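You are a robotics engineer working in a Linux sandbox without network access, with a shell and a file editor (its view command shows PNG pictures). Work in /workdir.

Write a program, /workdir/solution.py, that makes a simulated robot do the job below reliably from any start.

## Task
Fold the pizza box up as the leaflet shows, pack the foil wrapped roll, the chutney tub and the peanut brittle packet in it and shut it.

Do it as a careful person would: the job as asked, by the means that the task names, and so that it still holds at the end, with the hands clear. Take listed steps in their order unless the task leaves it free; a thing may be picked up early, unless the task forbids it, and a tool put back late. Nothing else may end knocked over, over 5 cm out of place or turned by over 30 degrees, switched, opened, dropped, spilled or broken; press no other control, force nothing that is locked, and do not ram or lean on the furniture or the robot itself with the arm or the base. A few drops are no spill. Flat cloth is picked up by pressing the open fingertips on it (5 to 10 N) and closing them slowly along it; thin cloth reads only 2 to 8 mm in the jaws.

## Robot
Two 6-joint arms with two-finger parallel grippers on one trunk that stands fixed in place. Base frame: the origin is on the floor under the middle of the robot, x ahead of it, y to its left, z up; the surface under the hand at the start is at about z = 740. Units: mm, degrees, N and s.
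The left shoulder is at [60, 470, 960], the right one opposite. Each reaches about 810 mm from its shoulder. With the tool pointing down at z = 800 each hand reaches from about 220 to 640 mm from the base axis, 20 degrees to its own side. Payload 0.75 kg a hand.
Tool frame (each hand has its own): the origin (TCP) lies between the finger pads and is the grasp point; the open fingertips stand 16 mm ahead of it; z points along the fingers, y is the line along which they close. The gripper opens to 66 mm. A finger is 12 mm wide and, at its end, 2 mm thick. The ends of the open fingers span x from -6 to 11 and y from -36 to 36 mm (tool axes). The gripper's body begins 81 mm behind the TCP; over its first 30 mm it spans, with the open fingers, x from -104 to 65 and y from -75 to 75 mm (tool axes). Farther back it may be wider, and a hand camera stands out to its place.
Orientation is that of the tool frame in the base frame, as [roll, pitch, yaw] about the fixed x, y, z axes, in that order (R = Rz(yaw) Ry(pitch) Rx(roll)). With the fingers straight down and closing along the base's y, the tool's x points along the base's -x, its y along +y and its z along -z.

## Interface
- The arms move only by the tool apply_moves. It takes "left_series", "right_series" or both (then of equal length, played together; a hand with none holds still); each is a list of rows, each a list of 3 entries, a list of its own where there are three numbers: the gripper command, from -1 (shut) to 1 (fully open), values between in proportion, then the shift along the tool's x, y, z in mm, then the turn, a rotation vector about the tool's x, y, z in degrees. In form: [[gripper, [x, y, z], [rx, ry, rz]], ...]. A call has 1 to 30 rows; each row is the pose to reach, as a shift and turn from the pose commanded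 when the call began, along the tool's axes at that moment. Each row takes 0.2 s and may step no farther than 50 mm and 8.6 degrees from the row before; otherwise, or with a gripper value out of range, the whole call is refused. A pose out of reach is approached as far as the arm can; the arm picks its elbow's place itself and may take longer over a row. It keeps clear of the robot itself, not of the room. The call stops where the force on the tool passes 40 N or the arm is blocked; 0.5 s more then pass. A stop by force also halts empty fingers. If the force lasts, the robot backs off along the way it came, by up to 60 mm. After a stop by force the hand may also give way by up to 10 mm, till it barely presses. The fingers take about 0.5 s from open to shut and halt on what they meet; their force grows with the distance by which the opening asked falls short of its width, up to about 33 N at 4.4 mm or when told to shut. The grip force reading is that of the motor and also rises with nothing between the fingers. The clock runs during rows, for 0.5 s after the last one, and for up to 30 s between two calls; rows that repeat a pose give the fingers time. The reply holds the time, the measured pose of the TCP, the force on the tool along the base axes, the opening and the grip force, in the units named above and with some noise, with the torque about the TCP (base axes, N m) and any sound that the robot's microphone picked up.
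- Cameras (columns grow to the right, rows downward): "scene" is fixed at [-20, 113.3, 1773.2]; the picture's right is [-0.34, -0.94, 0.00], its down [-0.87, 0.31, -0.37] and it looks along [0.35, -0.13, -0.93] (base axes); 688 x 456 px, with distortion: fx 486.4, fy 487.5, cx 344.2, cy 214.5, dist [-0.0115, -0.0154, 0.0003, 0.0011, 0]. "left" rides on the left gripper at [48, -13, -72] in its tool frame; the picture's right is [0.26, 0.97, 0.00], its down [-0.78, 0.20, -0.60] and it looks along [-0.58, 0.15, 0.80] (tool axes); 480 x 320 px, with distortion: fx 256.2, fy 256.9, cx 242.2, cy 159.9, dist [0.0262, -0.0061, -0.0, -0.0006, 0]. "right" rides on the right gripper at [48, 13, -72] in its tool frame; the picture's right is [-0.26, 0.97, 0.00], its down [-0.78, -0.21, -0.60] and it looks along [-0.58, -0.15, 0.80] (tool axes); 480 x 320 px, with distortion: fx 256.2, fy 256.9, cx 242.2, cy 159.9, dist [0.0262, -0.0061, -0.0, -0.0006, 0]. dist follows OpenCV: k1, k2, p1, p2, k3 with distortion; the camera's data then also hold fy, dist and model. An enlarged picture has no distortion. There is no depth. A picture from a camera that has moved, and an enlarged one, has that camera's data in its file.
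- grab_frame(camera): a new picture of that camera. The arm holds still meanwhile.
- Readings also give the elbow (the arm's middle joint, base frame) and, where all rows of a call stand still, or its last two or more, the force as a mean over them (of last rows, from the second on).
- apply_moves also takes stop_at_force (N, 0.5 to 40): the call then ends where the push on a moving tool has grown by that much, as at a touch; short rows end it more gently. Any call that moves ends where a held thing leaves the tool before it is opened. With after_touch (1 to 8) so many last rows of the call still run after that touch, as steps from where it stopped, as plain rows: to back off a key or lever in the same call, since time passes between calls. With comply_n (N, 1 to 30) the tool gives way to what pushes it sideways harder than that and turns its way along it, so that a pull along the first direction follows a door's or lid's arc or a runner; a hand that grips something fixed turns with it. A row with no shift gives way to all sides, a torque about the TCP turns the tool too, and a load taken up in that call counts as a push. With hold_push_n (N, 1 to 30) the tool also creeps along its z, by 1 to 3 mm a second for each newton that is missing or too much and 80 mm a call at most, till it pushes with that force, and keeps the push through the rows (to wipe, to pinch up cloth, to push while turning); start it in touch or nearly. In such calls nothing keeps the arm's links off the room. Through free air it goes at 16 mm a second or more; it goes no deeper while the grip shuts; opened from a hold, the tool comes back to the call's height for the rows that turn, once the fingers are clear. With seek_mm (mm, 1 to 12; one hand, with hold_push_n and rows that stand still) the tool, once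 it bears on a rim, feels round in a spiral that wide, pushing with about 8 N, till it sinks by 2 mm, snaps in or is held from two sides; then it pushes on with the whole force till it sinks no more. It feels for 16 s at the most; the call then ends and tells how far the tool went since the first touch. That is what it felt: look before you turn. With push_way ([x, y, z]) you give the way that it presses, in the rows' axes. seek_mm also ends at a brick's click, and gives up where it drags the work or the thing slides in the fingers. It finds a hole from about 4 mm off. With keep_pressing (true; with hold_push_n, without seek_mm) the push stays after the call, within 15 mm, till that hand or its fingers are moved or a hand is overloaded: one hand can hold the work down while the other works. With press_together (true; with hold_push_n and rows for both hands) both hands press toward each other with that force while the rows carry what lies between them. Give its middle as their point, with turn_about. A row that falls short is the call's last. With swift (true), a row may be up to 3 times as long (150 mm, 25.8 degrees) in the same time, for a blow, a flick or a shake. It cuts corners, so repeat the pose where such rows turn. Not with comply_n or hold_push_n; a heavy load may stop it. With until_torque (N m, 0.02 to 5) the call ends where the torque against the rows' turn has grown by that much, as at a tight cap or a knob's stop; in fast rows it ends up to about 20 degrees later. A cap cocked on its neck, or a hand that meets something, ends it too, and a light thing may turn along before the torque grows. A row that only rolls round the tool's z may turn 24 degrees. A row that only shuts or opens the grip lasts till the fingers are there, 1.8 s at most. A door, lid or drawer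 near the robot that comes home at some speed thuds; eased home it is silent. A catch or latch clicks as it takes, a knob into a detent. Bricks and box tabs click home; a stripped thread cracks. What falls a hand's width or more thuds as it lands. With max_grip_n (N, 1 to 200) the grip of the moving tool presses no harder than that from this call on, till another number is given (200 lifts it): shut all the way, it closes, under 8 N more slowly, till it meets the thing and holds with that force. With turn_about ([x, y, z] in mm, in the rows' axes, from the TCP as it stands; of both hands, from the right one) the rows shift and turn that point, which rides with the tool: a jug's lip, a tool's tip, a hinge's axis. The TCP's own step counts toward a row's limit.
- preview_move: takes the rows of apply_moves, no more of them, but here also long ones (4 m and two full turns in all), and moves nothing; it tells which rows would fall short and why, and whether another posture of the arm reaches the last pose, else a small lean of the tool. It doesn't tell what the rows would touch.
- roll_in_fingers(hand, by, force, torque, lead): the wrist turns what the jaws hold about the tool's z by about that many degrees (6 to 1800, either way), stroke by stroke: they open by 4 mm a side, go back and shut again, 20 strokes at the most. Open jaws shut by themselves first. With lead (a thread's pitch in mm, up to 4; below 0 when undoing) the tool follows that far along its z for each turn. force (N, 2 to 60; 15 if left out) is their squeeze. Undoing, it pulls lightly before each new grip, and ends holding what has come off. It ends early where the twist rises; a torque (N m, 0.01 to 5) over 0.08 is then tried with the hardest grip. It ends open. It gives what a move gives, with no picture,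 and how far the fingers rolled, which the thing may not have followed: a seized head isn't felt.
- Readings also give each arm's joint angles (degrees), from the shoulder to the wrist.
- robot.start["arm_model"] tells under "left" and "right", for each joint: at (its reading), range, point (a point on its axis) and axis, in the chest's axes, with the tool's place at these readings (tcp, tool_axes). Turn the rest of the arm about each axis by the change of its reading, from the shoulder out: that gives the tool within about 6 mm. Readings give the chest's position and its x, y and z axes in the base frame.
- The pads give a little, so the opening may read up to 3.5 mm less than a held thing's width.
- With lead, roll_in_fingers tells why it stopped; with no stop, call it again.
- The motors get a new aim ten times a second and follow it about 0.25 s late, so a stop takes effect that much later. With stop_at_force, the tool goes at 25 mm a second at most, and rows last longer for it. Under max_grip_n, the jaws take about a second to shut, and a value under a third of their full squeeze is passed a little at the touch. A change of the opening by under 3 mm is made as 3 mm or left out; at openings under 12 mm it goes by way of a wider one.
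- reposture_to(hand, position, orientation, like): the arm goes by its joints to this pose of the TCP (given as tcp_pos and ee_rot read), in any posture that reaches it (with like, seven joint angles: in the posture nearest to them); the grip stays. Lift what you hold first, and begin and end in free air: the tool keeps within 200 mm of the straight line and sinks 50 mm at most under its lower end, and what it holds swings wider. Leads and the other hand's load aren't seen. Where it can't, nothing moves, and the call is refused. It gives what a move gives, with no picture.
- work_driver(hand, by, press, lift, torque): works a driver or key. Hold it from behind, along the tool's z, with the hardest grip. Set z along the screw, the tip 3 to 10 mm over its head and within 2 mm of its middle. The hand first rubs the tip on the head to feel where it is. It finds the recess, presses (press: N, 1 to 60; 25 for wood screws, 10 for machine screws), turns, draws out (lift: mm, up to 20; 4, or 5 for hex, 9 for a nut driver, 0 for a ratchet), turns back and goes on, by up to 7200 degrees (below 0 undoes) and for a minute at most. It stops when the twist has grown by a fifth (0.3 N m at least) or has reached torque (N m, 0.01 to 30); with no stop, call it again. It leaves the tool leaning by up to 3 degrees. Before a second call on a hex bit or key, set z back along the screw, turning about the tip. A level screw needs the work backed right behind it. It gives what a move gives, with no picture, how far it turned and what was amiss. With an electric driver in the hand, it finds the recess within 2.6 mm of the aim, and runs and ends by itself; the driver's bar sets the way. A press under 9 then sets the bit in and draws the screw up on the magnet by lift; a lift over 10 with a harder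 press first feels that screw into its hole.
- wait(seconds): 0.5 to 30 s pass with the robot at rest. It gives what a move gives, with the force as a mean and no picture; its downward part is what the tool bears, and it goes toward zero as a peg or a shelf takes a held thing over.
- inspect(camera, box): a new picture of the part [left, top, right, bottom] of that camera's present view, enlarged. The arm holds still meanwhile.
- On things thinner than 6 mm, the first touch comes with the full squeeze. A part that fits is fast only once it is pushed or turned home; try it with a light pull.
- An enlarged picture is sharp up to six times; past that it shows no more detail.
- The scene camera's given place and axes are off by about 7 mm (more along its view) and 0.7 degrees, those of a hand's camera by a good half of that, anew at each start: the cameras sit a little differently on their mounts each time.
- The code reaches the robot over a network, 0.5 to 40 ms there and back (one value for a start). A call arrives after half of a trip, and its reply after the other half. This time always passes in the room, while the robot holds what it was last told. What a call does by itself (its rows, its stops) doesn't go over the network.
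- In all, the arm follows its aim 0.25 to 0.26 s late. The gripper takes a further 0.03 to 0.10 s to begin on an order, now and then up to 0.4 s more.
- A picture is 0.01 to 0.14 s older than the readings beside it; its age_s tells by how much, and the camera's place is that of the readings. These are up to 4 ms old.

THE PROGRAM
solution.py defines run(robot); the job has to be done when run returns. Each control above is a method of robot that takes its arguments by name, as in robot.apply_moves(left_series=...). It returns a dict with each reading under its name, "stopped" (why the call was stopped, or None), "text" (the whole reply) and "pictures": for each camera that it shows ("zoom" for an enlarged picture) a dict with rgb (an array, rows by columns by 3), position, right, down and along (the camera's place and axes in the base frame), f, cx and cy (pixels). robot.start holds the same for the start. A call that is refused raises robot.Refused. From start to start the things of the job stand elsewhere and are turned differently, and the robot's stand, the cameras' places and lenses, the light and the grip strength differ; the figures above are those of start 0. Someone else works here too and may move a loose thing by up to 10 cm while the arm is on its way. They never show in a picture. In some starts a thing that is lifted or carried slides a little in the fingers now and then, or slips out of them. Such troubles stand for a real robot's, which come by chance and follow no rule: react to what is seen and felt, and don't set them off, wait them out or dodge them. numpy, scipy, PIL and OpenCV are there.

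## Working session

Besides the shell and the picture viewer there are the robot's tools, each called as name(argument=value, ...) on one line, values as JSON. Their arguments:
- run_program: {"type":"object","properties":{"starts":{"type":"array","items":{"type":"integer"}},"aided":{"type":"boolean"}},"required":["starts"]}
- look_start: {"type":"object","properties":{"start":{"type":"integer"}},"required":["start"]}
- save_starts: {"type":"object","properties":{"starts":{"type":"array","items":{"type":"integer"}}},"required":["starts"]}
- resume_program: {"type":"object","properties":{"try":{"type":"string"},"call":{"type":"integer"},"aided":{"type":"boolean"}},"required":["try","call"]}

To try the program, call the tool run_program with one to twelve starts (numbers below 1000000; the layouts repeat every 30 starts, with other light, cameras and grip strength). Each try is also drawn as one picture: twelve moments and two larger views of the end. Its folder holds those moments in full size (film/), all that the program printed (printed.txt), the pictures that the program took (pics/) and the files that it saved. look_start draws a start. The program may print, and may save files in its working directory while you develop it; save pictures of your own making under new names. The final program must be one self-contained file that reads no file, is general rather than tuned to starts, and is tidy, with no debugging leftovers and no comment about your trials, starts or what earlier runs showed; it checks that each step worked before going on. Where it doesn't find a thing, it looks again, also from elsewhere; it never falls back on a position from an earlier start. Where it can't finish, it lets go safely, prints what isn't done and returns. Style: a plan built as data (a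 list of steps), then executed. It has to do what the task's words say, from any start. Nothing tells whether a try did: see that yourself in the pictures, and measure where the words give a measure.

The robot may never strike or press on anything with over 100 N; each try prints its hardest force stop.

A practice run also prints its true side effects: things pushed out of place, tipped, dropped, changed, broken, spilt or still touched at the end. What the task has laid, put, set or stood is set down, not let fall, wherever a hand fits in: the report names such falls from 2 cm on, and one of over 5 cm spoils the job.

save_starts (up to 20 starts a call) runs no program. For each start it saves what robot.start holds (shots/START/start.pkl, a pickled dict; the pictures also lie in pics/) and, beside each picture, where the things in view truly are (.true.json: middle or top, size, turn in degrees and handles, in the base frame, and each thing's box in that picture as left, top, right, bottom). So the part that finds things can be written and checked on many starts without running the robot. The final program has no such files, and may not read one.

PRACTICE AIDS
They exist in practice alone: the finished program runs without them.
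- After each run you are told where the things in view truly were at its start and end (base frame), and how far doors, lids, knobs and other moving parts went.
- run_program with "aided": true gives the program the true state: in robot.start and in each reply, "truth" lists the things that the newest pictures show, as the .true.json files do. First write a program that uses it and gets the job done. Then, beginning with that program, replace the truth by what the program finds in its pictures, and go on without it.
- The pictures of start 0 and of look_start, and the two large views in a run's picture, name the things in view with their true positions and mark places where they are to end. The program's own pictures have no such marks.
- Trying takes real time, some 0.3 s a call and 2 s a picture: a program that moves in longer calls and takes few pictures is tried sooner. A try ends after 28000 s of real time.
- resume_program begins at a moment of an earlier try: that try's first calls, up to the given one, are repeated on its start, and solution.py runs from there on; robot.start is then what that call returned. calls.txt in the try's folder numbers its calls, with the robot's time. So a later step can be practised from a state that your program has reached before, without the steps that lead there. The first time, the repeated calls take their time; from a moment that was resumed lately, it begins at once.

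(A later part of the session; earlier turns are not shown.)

```bash
cd /workdir && cat mk.sh && wc -l src/* && cat src/a_geom.py
```

```text
cd /workdir; cat src/[a-c]_*.py $(ls src/d_*.py src/e_*.py 2>/dev/null) src/dev.py ${1:-exp.py} > solution.py; python3 -m py_compile solution.py
  218 src/a_geom.py
  281 src/b_vision.py
  180 src/c_motion.py
  204 src/d_fold.py
   89 src/dev.py
  972 total
import re
from collections import namedtuple

import cv2
import numpy as np
from scipy.ndimage import map_coordinates
from scipy.spatial import cKDTree
from scipy.spatial.transform import Rotation

TABLE = 740.0
CARD = 2.8
HANDS = ("left", "right")
TIP = np.array([2.5, 0.0, 16.0])      # middle of the shut fingertips, tool frame
JAW = 66.0


class Trouble(Exception):
    """A step cannot be finished."""


# ---------------------------------------------------------------- poses

def vec(*a):
    return np.array(a, float)


def unit(v):
    return np.asarray(v, float) / np.linalg.norm(v)


def rodrigues(v):
    return cv2.Rodrigues(np.asarray(v, float))[0]


def rotvec(R):
    return Rotation.from_matrix(R).as_rotvec()


def spin(axis, degrees):
    return rodrigues(np.radians(degrees) * unit(axis))


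def pose(p=(0, 0, 0), R=np.eye(3)):
    T = np.eye(4)
    T[:3, :3], T[:3, 3] = R, p
    return T


def nudge(x):
    """Pose from a shift and a rotation vector."""
    return pose(x[:3], rodrigues(x[3:6]))


def hinge(point, axis, degrees):
    R = spin(axis, degrees)
    return pose(point - R @ point, R)


def apply(T, P):
    return np.asarray(P, float) @ T[:3, :3].T + T[:3, 3]


def aim(along, camera_side):
    """Tool axes with the fingers pointing `along` and the hand's camera toward `camera_side`."""
    z = unit(along)
    x = unit(camera_side - z * (z @ camera_side))
    return np.c_[x, np.cross(z, x), z]


def blend(A, B, t):
    turn = rodrigues(t * rotvec(A[:3, :3].T @ B[:3, :3]))
    return pose(A[:3, 3] + t * (B[:3, 3] - A[:3, 3]), A[:3, :3] @ turn)


def gap(A, B):
    """Distance (mm) and angle (degrees) between two poses."""
    return np.linalg.norm(A[:3, 3] - B[:3, 3]), np.degrees(np.linalg.norm(rotvec(A[:3, :3].T @ B[:3, :3])))


X, Y, Z = np.eye(3)
DOWN = aim(-Z, -X)
inv = np.linalg.inv


# ---------------------------------------------------------------- the blank
# Box frame: origin under the middle of the floor panel, y toward the front wall, z up.

def both_halves(half):
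    return half + [(-x, y) for x, y in half[::-1]]


def make_panels():
    """name -> (parent, point on the crease, crease axis, outline when flat)"""
    panels = {
        "floor": (None, None, None, both_halves([(81.5, -86.5), (81.5, 86.5)])),
        "front": ("floor", (0, 86.5), X, both_halves([(81.5, 86.5), (82.7, 93), (82.7, 137.6)])),
        "top": ("front", (0, 137.6), X, both_halves([(78.5, 137.6), (78.5, 144.3)])),
        "inner": ("top", (0, 144.3), X, both_halves(
            [(78.5, 144.3), (75.5, 192), (62, 192), (60, 195), (30, 195), (28, 192)])),
        "back": ("floor", (0, -86.5), -X, both_halves([(81, -137.7), (81, -86.5)])),
        "lid": ("back", (0, -137.7), -X, both_halves([(77, -300), (77, -137.7)])),
        "flap": ("lid", (0, -300), -X, both_halves([(60, -343), (71.5, -300)])),
    }
    side = [(81.5, -83.2), (132, -83.2), (132, 83.2), (81.5, 83.2)]
    ear = [(84.7, 83.2), (130.2, 83.2), (130.2, 121), (120.2, 142), (84.7, 142)]
    wing = [(77, -293), (119.6, -277), (119.6, -191), (111, -175), (101, -160), (92, -150.5), (84, -145.5), (77, -144)]
    for s, name in SIDES.items():
        def put(points, sy=1):
            return [(s * x, sy * y) for x, y in points][::s * sy]
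        panels[name + " side"] = ("floor", (s * 81.5, 0), -s * Y, put(side))
        panels[name + " front ear"] = (name + " side", (0, 83.2), X, put(ear))
        panels[name + " back ear"] = (name + " side", (0, -83.2), -X, put(ear, -1))
        panels[name + " wing"] = ("lid", (s * 77, 0), -s * Y, put(wing))
    return panels


SIDES = {1: "far", -1: "near"}
PANELS = make_panels()
CREASES = list(PANELS)[1:]
SLOTS = [[(s * x, y) for x, y in [(26.5, 77), (26.5, 81.5), (63, 81.5), (63, 77)]][::s] for s in SIDES]


def panel_poses(angles):
    """Where each flat panel has gone, in the box frame, at these crease angles."""
    poses = {"floor": np.eye(4)}
    for name in CREASES:
        parent, point, axis, _ = PANELS[name]
        poses[name] = poses[parent] @ hinge(vec(*point, CARD / 2), axis, angles.get(name, 0.0))
    return poses


def carried_by(name, crease):
    return name is not None and (name == crease or carried_by(PANELS[name][0], crease))


def sample_edges():
    points, tangents, owners = [], [], []
    for i, (name, panel) in enumerate(PANELS.items()):
        for outline in [panel[3]] + (SLOTS if name == "floor" else []):
            outline = np.array(outline, float)
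            for a, b in zip(outline, np.roll(outline, -1, 0)):
                n = max(1, int(np.linalg.norm(b - a) / 1.5))
                for z in (0, CARD):
                    points += [[*(a + (k + 0.5) / n * (b - a)), z] for k in range(n)]
                    tangents += [[*unit(b - a), 0]] * n
                    owners += [i] * n
    return np.array(points), np.array(tangents), np.array(owners)


EDGE_POINTS, EDGE_TANGENTS, EDGE_OWNERS = sample_edges()
CARRIED = np.array([[carried_by(name, crease) for crease in CREASES] for name in PANELS])


# ---------------------------------------------------------------- the arms

class Chain:
    """Kinematics of one arm; joint angles in degrees."""
    USED = [0, 1, 3, 4, 5, 6]
    GIVE = vec(0.2, 0.15, 0.1, 0.57, 0.33, 0.5)             # degrees per N m
    FRICTION = vec(0.13, 0.12, 0.19, 0.19, 0.18, 0.15)      # degrees
    FRICTION_PER_LOAD = vec(0, 0.095, 0.07, 0, 0, 0)

    def __init__(self, model, chest):
        def pick(key):
            return np.array(model[key], float)[self.USED]
        self.zero, self.range = pick("at"), pick("range")
        self.points = pick("point") + chest
        self.axes = np.array([unit(a) for a in pick("axis")])
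        self.tool = pose(model["tcp"] + chest, Rotation.from_matrix(np.transpose(model["tool_axes"])).as_matrix())

    def forward(self, q):
        """Tool pose, and a point on and the direction of each joint axis."""
        T, points, axes = np.eye(4), [], []
        for point, axis, angle in zip(self.points, self.axes, q - self.zero):
            points.append(apply(T, point))
            axes.append(T[:3, :3] @ axis)
            T = T @ hinge(point, axis, angle)
        return T @ self.tool, np.array(points), np.array(axes)

    def solve(self, goal, q):
        """Joint angles near q that reach the goal, or None."""
        q = np.array(q, float)
        for _ in range(40):
            T, points, axes = self.forward(q)
            miss = np.r_[goal[:3, 3] - T[:3, 3], 200 * cv2.Rodrigues(goal[:3, :3] @ T[:3, :3].T)[0].ravel()]
            if np.linalg.norm(miss) < 0.05:
                return q
            J = np.r_[np.cross(axes, T[:3, 3] - points).T, 200 * axes.T]
            step = np.linalg.solve(J.T @ J + 10 * np.eye(6), J.T @ miss)
            q += np.degrees(step * min(1, 0.3 / np.abs(step).max()))
        return None

    def lag(self, q, push):
        """Degrees by which each joint gives under the arm's weight and a push (N) of the fingertips,
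        and by which friction holds it back."""
        T, points, axes = self.forward(q)
        loads = [(points[1:3].mean(0), -7.8 * Z), (points[2:4].mean(0), -4.9 * Z), (points[3:5].mean(0), -3.9 * Z),
                 (points[4] + 100 * T[:3, 2], -6.6 * Z), (apply(T, TIP), -push)]
        torque = vec(*(sum(np.cross(at - points[j], force) @ axes[j] for at, force in loads[max(j - 1, 0):]) / 1000
                       for j in range(6)))
        return self.GIVE * torque, self.FRICTION + self.FRICTION_PER_LOAD * np.abs(torque)

    def natural(self, goal):
        """A first guess at the elbow-up posture for a goal."""
        reach = apply(goal, (0, 0, -200)) - self.points[1]
        start = self.points[4] - self.points[1]
        swing = np.degrees(np.arctan2(np.cross(start, reach)[2], start[:2] @ reach[:2])) * self.axes[0][2]
        q = vec(self.zero[0] + swing, 30, 85, 0, 65, 0)
        T, _, axes = self.forward(q)
        q[5] = np.degrees(np.arctan2(np.cross(T[:3, 0], goal[:3, 0]) @ axes[5], T[:3, 0] @ goal[:3, 0]))
        return q

    def margin(self, q):
        """Degrees left to the nearest joint limit or to a straight elbow."""
        if q is None:
            return -90.0
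        return min((q - self.range[:, 0]).min(), (self.range[:, 1] - q).min(), q[2] - 20)
```

```bash
cd /workdir && cat src/c_motion.py src/d_fold.py src/dev.py
```

```text
# ---------------------------------------------------------------- the robot

# A waypoint: tool pose, jaw opening, push of the fingertips (N); None keeps what was.
To = namedtuple("To", "pose jaw push by_joints", defaults=(None, None, None, False))
FREE = np.zeros(3)


def finger(R, point, width=0.0, which=0):
    """Tool pose that puts the inner end of one fingertip (which: +1, -1; 0 for the middle) at a point."""
    return pose(point - R @ (TIP + which * width / 2 * Y), R)


class Arm:
    """What one arm has been told."""

    def __init__(self, chain, q):
        self.chain, self.jaw = chain, JAW
        self.restart(q)

    def restart(self, q):
        """Go on from where the arm stands."""
        self.wanted, self.push, self.way, self.trim = q, FREE, np.zeros(6), np.zeros(6)
        self.aim = q - self.chain.lag(q, FREE)[0]
        self.sent = self.chain.forward(self.aim)[0]

    def command(self, q, push):
        """The pose to ask for so that the joints come to q in spite of load and friction."""
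        give, friction = self.chain.lag(q, push)
        self.way = np.clip(self.way + (q - give - self.aim) / 0.15, -1, 1)
        self.wanted, self.push, self.aim = q, push, q - give
        return self.chain.forward(self.aim + friction * self.way + self.trim)[0]


class Body:
    """The robot, driven in true coordinates."""

    def __init__(self, robot):
        self.robot, self.reply = robot, robot.start
        chest = np.array(robot.start["chest position"], float)
        self.chains = {h: Chain(robot.start["arm_model"][h], chest) for h in HANDS}
        self.arms = {h: Arm(self.chains[h], self.q(h)) for h in HANDS}
        for arm in self.arms.values():
            if gap(arm.sent, pose(R=DOWN))[1] < 1.5:
                arm.sent[:3, :3] = DOWN
        self.belief = Belief(self.chains)
        self.overview = View("scene", robot.start["pictures"]["scene"])

    def q(self, hand):
        return np.array(self.reply[hand + "_joint angles"], float)[Chain.USED]

    def read(self, hand):
        R = Rotation.from_euler("xyz", self.reply[hand + "_ee_rot"], degrees=True).as_matrix()
        return pose(self.reply[hand + "_tcp_pos"], R)

    def tool(self, hand):
        return self.belief.correction(hand, self.q(hand)) @ self.read(hand)

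    def goal(self, hand):
        q = self.arms[hand].wanted
        return self.belief.correction(hand, q) @ self.chains[hand].forward(q)[0]

    def width(self, hand):
        return self.reply[hand + "_grip_width"]

    def felt(self, hand):
        """The force that the fingertips exert, judged by how far the joints have given."""
        arm = self.arms[hand]
        T, points, axes = arm.chain.forward(self.q(hand))
        give = arm.chain.GIVE[:, None] * np.cross(axes, apply(T, TIP) - points) / 1000
        return arm.push + np.linalg.lstsq(give, arm.wanted - self.q(hand), rcond=None)[0]

    def posture(self, hand, goal):
        """Joint readings for a goal in the elbow-up posture, or None."""
        q = self.belief.joints_for(hand, goal, self.chains[hand].natural(goal))
        if q is not None:
            q[5] = (q[5] + 180) % 360 - 180
        return q

    def rows(self, hand, path, pace):
        """Waypoints cut into steps of (joint readings, opening, push)."""
        arm, rows = self.arms[hand], []
        here, q, jaw, push = self.goal(hand), arm.wanted, arm.jaw, arm.push
        for to in path:
            goal, new_jaw, new_push = (old if new is None else new for old, new in zip((here, jaw, push), to))
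            far, turn = gap(here, goal)
            far = max(far, np.linalg.norm(new_push - push))
            if to.by_joints:
                arm.trim = np.zeros(6)
                end = self.posture(hand, goal)
                n = 1 if end is None else int(max(far / pace, np.abs(end - q).max() / 5, turn / 5)) + 1
                steps = [end] if end is None else list(np.linspace(q, end, n + 1)[1:])
            else:
                n, steps = int(max(far / pace, turn / min(6, pace / 2))) + 1, []
                for i in range(n):
                    steps.append(q if q is None else self.belief.joints_for(hand, blend(here, goal, (i + 1) / n), q))
                    q = steps[-1]
            if min(map(arm.chain.margin, steps)) < 0:
                raise Trouble(f"the {hand} hand cannot reach {goal[:3, 3].round()}")
            shares = np.arange(1, n + 1) / n
            rows += [(step, jaw + (new_jaw - jaw) * t, push + (new_push - push) * t) for step, t in zip(steps, shares)]
            here, q, jaw, push = goal, steps[-1], new_jaw, new_push
        return rows

    def move(self, paths, pace=30.0, carrying=False, **options):
        """Run the hands' waypoints together. Unless a thing is being carried, card that slips from between the
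        fingers is no reason to stop."""
        plans = {h: self.rows(h, path, pace) for h, path in paths.items()}
        still = {h: (arm.sent, arm.jaw) for h, arm in self.arms.items()}
        rows = []
        for i in range(max(map(len, plans.values()))):
            steps = {h: plan[min(i, len(plan) - 1)] for h, plan in plans.items()}
            rows.append({**still, **{h: (self.arms[h].command(q, push), jaw) for h, (q, jaw, push) in steps.items()}})
        hands, slips = list(plans), 0
        while rows:
            rows = self.in_small_steps(rows)
            done = self.send(hands, rows[:30], options)
            stopped = self.reply["stopped"]
            if stopped:
                hands, slips = HANDS, slips + 1
                if carrying or slips > 8 or "left the tool" not in stopped:
                    for h, arm in self.arms.items():
                        arm.restart(self.q(h))
                        arm.sent = self.read(h)
                    raise Trouble(stopped.split(";")[0])
                for h, arm in self.arms.items():
                    arm.sent = self.read(h)
            rows = rows[done:]

    def in_small_steps(self, rows):
        last, steps = {h: arm.sent for h, arm in self.arms.items()}, []
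        for row in rows:
            n = int(max(np.max(np.divide(gap(last[h], row[h][0]), (48, 8.3))) for h in HANDS)) + 1
            steps += [{h: (blend(last[h], row[h][0], (k + 1) / n), row[h][1]) for h in HANDS} for k in range(n)]
            last = {h: row[h][0] for h in HANDS}
        return steps

    def send(self, hands, rows, options):
        """One call of rows; gives how many of them were run."""
        series = {}
        for h in hands:
            arm, series[h + "_series"] = self.arms[h], []
            back = inv(arm.sent)
            for row in rows:
                arm.sent, arm.jaw = row[h]
                step = back @ arm.sent
                grip = float(np.clip(2 * arm.jaw / JAW - 1, -1, 1))
                series[h + "_series"].append([grip, step[:3, 3].tolist(), np.degrees(rotvec(step[:3, :3])).tolist()])
        self.reply = self.robot.apply_moves(**series, **options)
        if not self.reply["stopped"]:
            return len(rows)
        row = re.search(r"row (\d+)", self.reply["stopped"])
        return int(row[1]) - 1 if row else len(rows) - 1

    def go(self, hand, *path, **options):
        self.move({hand: path}, **options)

    def settle(self, hand, within=1.2):
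        """Work against friction until the hand stands at its goal."""
        arm = self.arms[hand]
        for _ in range(3):
            if np.linalg.norm(apply(self.tool(hand), TIP) - apply(self.goal(hand), TIP)) < within:
                break
            miss = np.clip(arm.wanted - self.q(hand), -1.5, 1.5)
            arm.trim = np.clip(arm.trim + 0.8 * miss, -0.8, 0.8)
            arm.way = np.where(np.abs(miss) > 0.15, np.sign(miss), arm.way)
            self.go(hand, To())

    def picture(self, camera):
        view = View(camera, self.robot.grab_frame(camera=camera)["pictures"][camera])
        if camera != "scene":
            view.q, view.width = self.q(camera), self.width(camera)
        return view

    def enlarged(self, points, margin=10):
        """An enlarged scene picture that holds these points."""
        uv = self.overview.pixels(apply(inv(self.belief.eye(self.overview)), points))
        size = self.overview.rgb.shape[1::-1]
        box = np.r_[np.clip(uv.min(0) - margin, 0, np.subtract(size, 40)), np.clip(uv.max(0) + margin, 40, size)]
        return View("scene", self.robot.inspect(camera="scene", box=[int(b) for b in box])["pictures"]["zoom"])

# ---------------------------------------------------------------- folding

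def polar(angle, radius=1.0):
    """Point on a panel folded by this angle, in its crease's frame."""
    return vec(0, radius * np.cos(np.radians(angle)), radius * np.sin(np.radians(angle)))


PUSH, INWARD, LEVEL = 22, 3, -2.4


class Folder(Body):
    def crease(self, name, station):
        """Frame at a point of a crease: x along it, y out to the unfolded panel's edge, z the way the panel rises."""
        parent, point, axis, _ = PANELS[name]
        local = pose(vec(*point, CARD / 2) + station * np.abs(axis), np.c_[axis, np.cross(Z, axis), Z])
        return self.belief.box @ panel_poses(self.belief.angles)[parent] @ local

    def straddle(self, name, station, camera_side, lean=0.0):
        """Gives the tool poses at which the jaws span a crease with the inner fingertip on the card behind it."""
        F = self.crease(name, station)
        side = np.sign(F[:3, 0] @ camera_side)
        R = spin(Y, -side * lean) @ aim(-Z, side * X)

        def at(tilt, stance, jaw, height=0.0):
            return F @ finger(spin(X, tilt) @ R, vec(0, -stance, height + CARD / 2), jaw, -np.sign(R[1, 1]))
        return at, F[:3, 1]

    def dwell(self, seconds=6.0):
        self.reply = self.robot.wait(seconds=seconds)

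    def stand_astride(self, hand, at, outward, stance, span):
        """Pin the card behind a crease with one fingertip, the other just off the table beyond the panel's edge."""
        def slant():
            across = self.tool(hand)[:3, 1]
            return np.degrees(np.arcsin(across[2] * np.sign(across @ outward)))

        level, wide = LEVEL, min(JAW, span + 7)
        self.go(hand, To(at(level, stance, wide, 70), wide, by_joints=True), To(at(level, stance, wide, 8)))
        self.settle(hand)
        self.go(hand, To(at(level, stance, wide)), To(push=-7 * Z), pace=6)
        self.go(hand, To(at(level, stance, span), span), To(), To(push=-PUSH * Z - INWARD * outward), pace=6)
        for _ in range(3):
            if abs(slant() - LEVEL) < 0.35:
                break
            level -= slant() - LEVEL
            self.go(hand, To(at(level, stance, span)))
        return level

    def lift_edge(self, hand, name, station, length, camera_side, stance, lean=0.0, least=18):
        """Grip a flat panel's edge against the pinning fingertip and tilt the hand, so that the edge stays raised."""
        rest = max(0.0, self.belief.angles[name])
        at, outward = self.straddle(name, station, camera_side, lean)

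        def span(tilt):
            rise = np.sin(np.radians(rest - LEVEL)) + stance / length * np.sin(np.radians(tilt - LEVEL))
            return length * np.sqrt(1 - rise ** 2) + stance * np.cos(np.radians(tilt))

        def stage(tilt, squeeze=7.0):
            jaw = span(tilt) + slack
            return To(at(tilt, stance, jaw), min(jaw - squeeze, JAW))

        slack = 0.0
        level = self.stand_astride(hand, at, outward, stance, span(LEVEL))
        self.go(hand, stage(level, 10), To(), To(), max_grip_n=10)
        tips(self, hand, f'grip {span(LEVEL):.1f}')
        slack = np.clip(self.width(hand) - span(LEVEL), -5, 2)
        top = max(least, np.interp(rest, (0, 5, 12), (18, 27, 36)))
        self.go(hand, stage(top / 2), stage(top), *[To()] * 5, pace=8)
        tips(self, hand, f'{top:.0f} {span(top) + slack:.1f}')
        self.go(hand, stage(top / 2), stage(top / 2, -5), To(push=FREE), pace=10)
        self.go(hand, To(pose(10 * Z) @ self.goal(hand)), To(pose(75 * Z) @ self.goal(hand)))

    def press_over(self, hand, name, station, length, end, R, force):
        """Fold a raised panel well past upright with one finger and let the crease set. R: box frame."""
        F = self.crease(name, station)
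        R = spin(X, -4) @ F[:3, :3].T @ self.belief.box[:3, :3] @ R
        outer, start = np.sign(R[1, 1]), self.belief.angles[name]
        lowest = 0.5 + 5 * abs(R[2, 0])

        def at(angle, out=0.0, up=0.0):
            edge, jaw = polar(angle, length), np.interp(angle, (50, 90), (JAW, 36))
            tip = polar(angle, length - 11) if angle > 90 else edge - Z * np.clip(edge[2] - lowest, 0, 11)
            push = np.interp(angle, (40, 70), (-7, 0)) * Y + polar(angle + 90, np.interp(angle, (40, end - 20, end), (0, 5, force)))
            push = F[:3, :3] @ push * (out == 0)
            return To(F @ finger(R, tip + polar(angle - 90, CARD / 2) + vec(0, out, up), jaw, outer), jaw, push)

        self.go(hand, at(start, 7, 70)._replace(by_joints=True), at(start, 7, 8))
        self.settle(hand)
        self.go(hand, at(start, 7), at(start), To(), pace=4)
        tips(self, hand, 'start')
        arc = np.arange(end, start, -6)[::-1]
        for part in np.array_split(arc, DEV.get('parts', 1)):
            self.go(hand, *[at(angle) for angle in part], pace=8)
            if DEV.get('parts'): tips(self, hand, int(part[-1])); LOG('   F', self.reply[hand + '_contact_force'])
        self.dwell()
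        tips(self, hand, 'over')
        self.go(hand, *[at(angle) for angle in np.linspace(end, 80, 5)], at(80, 6, 45), pace=14)
        tips(self, hand, 'off')

    def leaning(self, hand, lean, camera_out=True):
        """Tool axes in the box frame: jaws across the box, the hand leaning to its own side."""
        side = Y if hand == "left" else -Y
        return aim(-Z - side * np.tan(np.radians(lean)), side if camera_out else -side)

    def pin(self, hand, spot, lean=45.0, opening=60.0, force=24.0):
        """Press the box onto the table with both fingertips."""
        R, B = self.leaning(hand, lean, lean > 30), self.belief.box
        self.go(hand, To(B @ finger(R, vec(*spot, 90)), opening, by_joints=True), To(B @ finger(R, vec(*spot, 14))))
        self.go(hand, To(B @ finger(R, vec(*spot, 6))), To(push=-force * Z), pace=6)
        tips(self, hand, 'pin')

    def hold_sides(self, hand):
        """Lay the fingers on the back ears and press: that stands both side walls upright and pins the box."""
        R, B = self.leaning(hand, 55, False), self.belief.box
        self.go(hand, To(B @ finger(R, vec(0, -60, 110)), JAW, by_joints=True), To(B @ finger(R, vec(0, -60, 62))))
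        self.settle(hand)
        self.go(hand, To(B @ finger(R, vec(0, -60, 45))), To(push=-12 * Z), pace=5)
        self.go(hand, To(jaw=58), To(jaw=52), To(jaw=46), To(push=-20 * Z), pace=5)
        tips(self, hand, 'hold')

    def unpin(self, hand):
        self.go(hand, To(push=FREE), To(pose(10 * Z) @ self.goal(hand)), pace=8)
        self.go(hand, To(pose(85 * Z) @ self.goal(hand)))

    def fold_ear(self, hand, s):
        """The outer finger turns an ear in, low down; the inner one takes over and the jaws pinch it to its wall."""
        e, B = (1 if hand == "left" else -1), self.belief.box
        R = self.leaning(hand, 25)
        root = apply(panel_poses(self.belief.angles)[SIDES[s] + " side"], (s * 94, e * 83.2, CARD / 2))

        def at(outer, inner, out, up=0.0):
            return To(B @ finger(R, root + vec(-s * (outer + inner) / 2, e * out, up)), inner - outer)

        self.go(hand, at(-15, 35, 33, 70)._replace(by_joints=True), at(-15, 35, 33))
        self.go(hand, at(10, 60, 34), at(25, 75, 26), at(31, 78, 12), at(29, 78, -6), at(19, 34, -6), pace=7)
        self.go(hand, at(18, 33, 12), at(-22, 33, 12), pace=4)
        tips(self, hand, 'swap')
        self.go(hand, at(-23, 38, -8), at(-22, 35, -28), at(-3, 25, -30), pace=7)
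        self.dwell()
        tips(self, hand, 'pinch')
        self.go(hand, at(-20, 44, -25), at(-20, 44, 8), at(-20, 44, 8, 60), pace=14)

    def across_front(self, outer, tilt, jaw=JAW, push=FREE):
        """Waypoint with the jaws across the front wall: the outer fingertip at this y and z, the hand leaning out."""
        B = self.belief.box
        return To(B @ finger(spin(X, -tilt) @ DOWN, vec(0, *outer), jaw, 1), jaw, B[:3, :3] @ push)

    def curl_front(self, hand):
        """Lift the front wall by its inner wall, then curl that over, so that both stay bent."""
        def at(y, z):
            return self.across_front((y, z), 30)

        def bent(front, inner):
            return at(*apply(panel_poses(dict(front=front, top=10, inner=inner))["inner"], (0, 184, 0))[1:])

        self.go(hand, at(202, 70)._replace(by_joints=True), at(202, 14))
        self.settle(hand)
        self.go(hand, at(202, 5), at(181, 5), at(178, 20), pace=6)
        tips(self, hand, 'under')
        for a in ((15, 30), (28, 42), (38, 55), (36, 80), (28, 105), (18, 125), (10, 140)):
            self.go(hand, bent(*a), pace=5)
            tips(self, hand, a)
        self.dwell()
        tips(self, hand, 'curl')
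        self.go(hand, bent(15, 115), bent(15, 70), at(165, 70), pace=8)
        tips(self, hand, 'off')

    def on_front(self, angle, radius, tilt=45, jaw=JAW, force=0.0):
        point = vec(0, 86.5, CARD / 2) + polar(angle, radius) + polar(angle - 90, CARD / 2)
        return self.across_front(point[1:], tilt, jaw, polar(angle + 90, force))

    def raise_front(self, hand):
        """Wedge a finger under the front wall and stand it up against the ears."""
        at = self.across_front
        self.go(hand, at((158, 60), 45)._replace(by_joints=True), at((158, 12), 45))
        self.settle(hand)
        self.go(hand, at((158, 3), 45), at((132, 3), 45), pace=5)
        tips(self, hand, 'under')
        self.go(hand, *[self.on_front(angle, 40, force=4) for angle in (20, 45, 65, 92)], pace=6)
        self.dwell(4)
        tips(self, hand, 'up')
        self.go(hand, self.on_front(65, 42), self.on_front(35, 48), pace=10)

    def lock_front(self, hand):
        """One finger holds the front wall upright; the other turns the inner wall down over the ears."""
        def spanning(top, inner, height):
            outer = vec(0, 87.9, height)
            across = outer - apply(panel_poses(dict(front=90, top=top, inner=inner))["inner"], (0, 179, 0))
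            return self.across_front(outer[1:], np.degrees(np.arctan2(-across[2], across[1])), np.linalg.norm(across), -3 * Y)

        self.go(hand, self.on_front(35, 48), self.on_front(55, 47), self.on_front(72, 43, force=2), self.on_front(90, 38, force=3), pace=5)
        tips(self, hand, 'up')
        self.go(hand, self.on_front(90, 38, jaw=46, force=3), pace=5, max_grip_n=200)
        for top, inner, height in ((3, 85, 36), (5, 102, 33), (8, 120, 29), (12, 138, 24), (30, 132, 21), (60, 115, 20)):
            self.go(hand, spanning(top, inner, height), pace=5)
            tips(self, hand, (top, inner))
        self.go(hand, self.across_front((87.9, 20), 0, 9)._replace(jaw=0), To(), To())
        tips(self, hand, 'shut')
        self.dwell(3)
        tips(self, hand, 'shut')
        save(self, 'pinched')
        self.go(hand, To(jaw=30), To(), To(pose(70 * Z) @ self.goal(hand)))
        tips(self, hand, 'off')

# ---- dev helpers
import pickle, os
np.set_printoptions(precision=1,suppress=True,linewidth=200)
TN={'right side':'near side','left side':'far side','front wall':'front','wall top':'top','inner wall':'inner','back wall':'back','lid':'lid','right front ear':'near front ear','left front ear':'far front ear','right back ear':'near back ear','left back ear':'far back ear','left lid wing':'far wing','right lid wing':'near wing','lid flap':'flap'}
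def short(n): return ''.join(w[0] for w in n.split()) if ' ' in n else n
def truth(r):
    t=r.get('truth'); t=t['things'] if isinstance(t,dict) else t
    return {o['name']:o for o in t or []}
LASTA={}; DEV={}
def tru(r):
    T=truth(r); s=''
    if 'pizza box' in T: b=T['pizza box']; s=f"{I(b['centre'])} {(b['yaw'])%360-180:.0f} t{b['tilt']} "
    if s==LASTA.get('box'): s=''
    else: LASTA['box']=s
    for k,v in TN.items():
        if 'pizza box '+k in T and abs(T['pizza box '+k]['now']-LASTA.get(v,0))>1.5: LASTA[v]=T['pizza box '+k]['now']; s+=f"{short(v)}={LASTA[v]:.0f} "
    return s
def LOG(*a):
    with open('log.txt','a') as f: print(*a,file=f)
class Rec:
    def __init__(s,robot): s.robot=robot; s.start=robot.start; s.Refused=robot.Refused; s.calls=[]; s.n=0; s.body=None
    def __getattr__(s,name):
        def f(**kw):
            r=getattr(s.robot,name)(**kw); s.n+=1; s.last=r
            s.calls.append((name,kw,{k:v for k,v in r.items() if k!='pictures'}))
            if r.get('stopped'): LOG('STOP',s.n,r['stopped'])
            extra=[l for l in r['text'].split('\n') if not l.startswith(('left','right','chest','time_s','taken')) and 'times; it has' not in l and not l.startswith('stop')]
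            if extra: LOG('TEXT',s.n,extra)
            return r
        return f
def show(b,h,tag=''):
    B=inv(b.belief.box); p=apply(B@b.tool(h),TIP); g=apply(B@b.goal(h),TIP)
    LOG(b.robot.n,tag,h[0],'tip',p,'err',p-g,'F',B[:3,:3]@b.reply[h+'_contact_force'],'w',b.width(h),b.reply[h+'_grip_force'],'|',tru(b.reply))
def est(b):
    x=b.belief.x[Belief.BOX]; return f"est {x[:3]} {np.degrees(x[5]):.1f} "+' '.join(f"{short(k)}={v:.0f}~{b.belief.doubt(k):.0f}" for k,v in b.belief.angles.items() if abs(v)>1)
def overlay(belief,view,k=1):
    im=cv2.resize(view.rgb[...,::-1],None,fx=k,fy=k,interpolation=cv2.INTER_CUBIC); M=inv(belief.eye(view))@belief.box
    for (n,v),T in zip(PANELS.items(),panel_poses(belief.angles).values()):
        for poly in [v[3]]+(SLOTS if n=='floor' else []):
            poly=np.array(poly); P=np.vstack([np.linspace(a,b,12) for a,b in zip(poly,np.roll(poly,-1,0))])
            Q=apply(M@T,np.c_[P,np.full(len(P),CARD)]); ok=(Q[:,2]>10)&(np.linalg.norm(Q[:,:2],axis=1)<1.5*Q[:,2]); uv=(view.pixels(Q)+.5)*k-.5
            for i in range(0,len(P)-1):
                if ok[i] and ok[i+1]: cv2.line(im,tuple((uv[i]*16).astype(int).tolist()),tuple((uv[i+1]*16).astype(int).tolist()),(0,255,0),1,cv2.LINE_AA,4)
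    return im
def pack_(o):
    if type(o).__name__ in KL: return ('@',type(o).__name__,pack_({k:v for k,v in o.__dict__.items() if k!='robot'}))
    if isinstance(o,dict): return {k:pack_(v) for k,v in o.items() if k!='pictures'}
    return o
def unpack_(o):
    if isinstance(o,tuple) and len(o)==3 and isinstance(o[0],str) and o[0]=='@': c=globals()[o[1]]; x=c.__new__(c); x.__dict__.update(unpack_(o[2])); return x
    if isinstance(o,dict): return {k:unpack_(v) for k,v in o.items()}
    return o
KL=('Body','Folder','Packer','Arm','Chain','Belief','View')
def save(b,name):
    pickle.dump((pack_(b),b.robot.n),open(name+'.pkl','wb')); LOG('saved',name,'at call',b.robot.n)
def load(robot,path,cls=None):
    d,n=pickle.load(open('/workdir/runs/'+path+'.pkl','rb')); b=unpack_(d); b.robot=robot; robot.n=n
    if cls: b.__class__=cls
    return b
def run(robot):
    r=Rec(robot)
    try: main(r)
    except Exception:
        import traceback; LOG('\n'.join(l for l in traceback.format_exc().split('\n') if l.startswith('  File') or not l.startswith(' ')))
    pickle.dump(r.calls,open('calls.pkl','wb'))
def cal(b):
    robot=b.robot; bel=b.belief
    T=truth(robot.start)['pizza box']
    bel.reset(bel.BOX,[*T['centre'][:2],TABLE,0,0,np.radians(T['yaw']%360-180)],[10,10,.2,.001,.001,.05])
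    b.move(dict(left=[To(pose([350,400,1050],DOWN))],right=[To(pose([400,-600,1050],DOWN))]))
    v=b.enlarged(apply(bel.box,[[x,y,0] for x in (-135,135) for y in (-345,195)])); LOG('scene',bel.see_box(v,25),est(b))
    for h,s in (('left',1),('right',-1)):
        for p,R in (([330,20*s,920],spin(Z,-60*s)@DOWN),([330,20*s,850],spin(X,-25*s)@spin(Z,-90*s)@DOWN),([310,0,830],spin(Y,-10)@DOWN),([400,20*s,830],spin(X,-20*s)@spin(Z,-150*s)@DOWN)):
            b.go(h,To(pose(p,R)),To()); v=b.picture(h)
            LOG(h,'%.2f %.2f'%(bel.see_fingers(v,b.read(h)),bel.see_box(v,30)),b.tool(h)[:3,3]-p,b.arms[h].wanted-b.q(h),est(b))
        b.go(h,To(pose([350,250*s,950],spin(Z,-90*s)@DOWN)))
def I(v): return ','.join(str(int(round(x))) for x in v)
def tips(b,h,tag=''):
    B=inv(b.belief.box); T=B@b.tool(h); w=b.width(h)
    LOG(b.robot.n,tag,h[0],I(apply(T,TIP+w/2*Y)),I(apply(T,TIP-w/2*Y)),'e',I(apply(T,TIP)-apply(B@b.goal(h),TIP)),'w',w,b.reply[h+'_grip_force'],'|',tru(b.reply))
def sync(b):
    T=truth(b.reply); bel=b.belief
    if 'pizza box' in T:
        o=T['pizza box']; off=getattr(b,'off',None); x=np.r_[o['centre'][:2],np.radians(o['yaw']%360-180)]
        if off is None: b.off=off=bel.x[[42,43,47]]-x
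        bel.x[[42,43,47]]=x+off
    for k,v in TN.items():
        if 'pizza box '+k in T: bel.expect(v,T['pizza box '+k]['now'],1)
```

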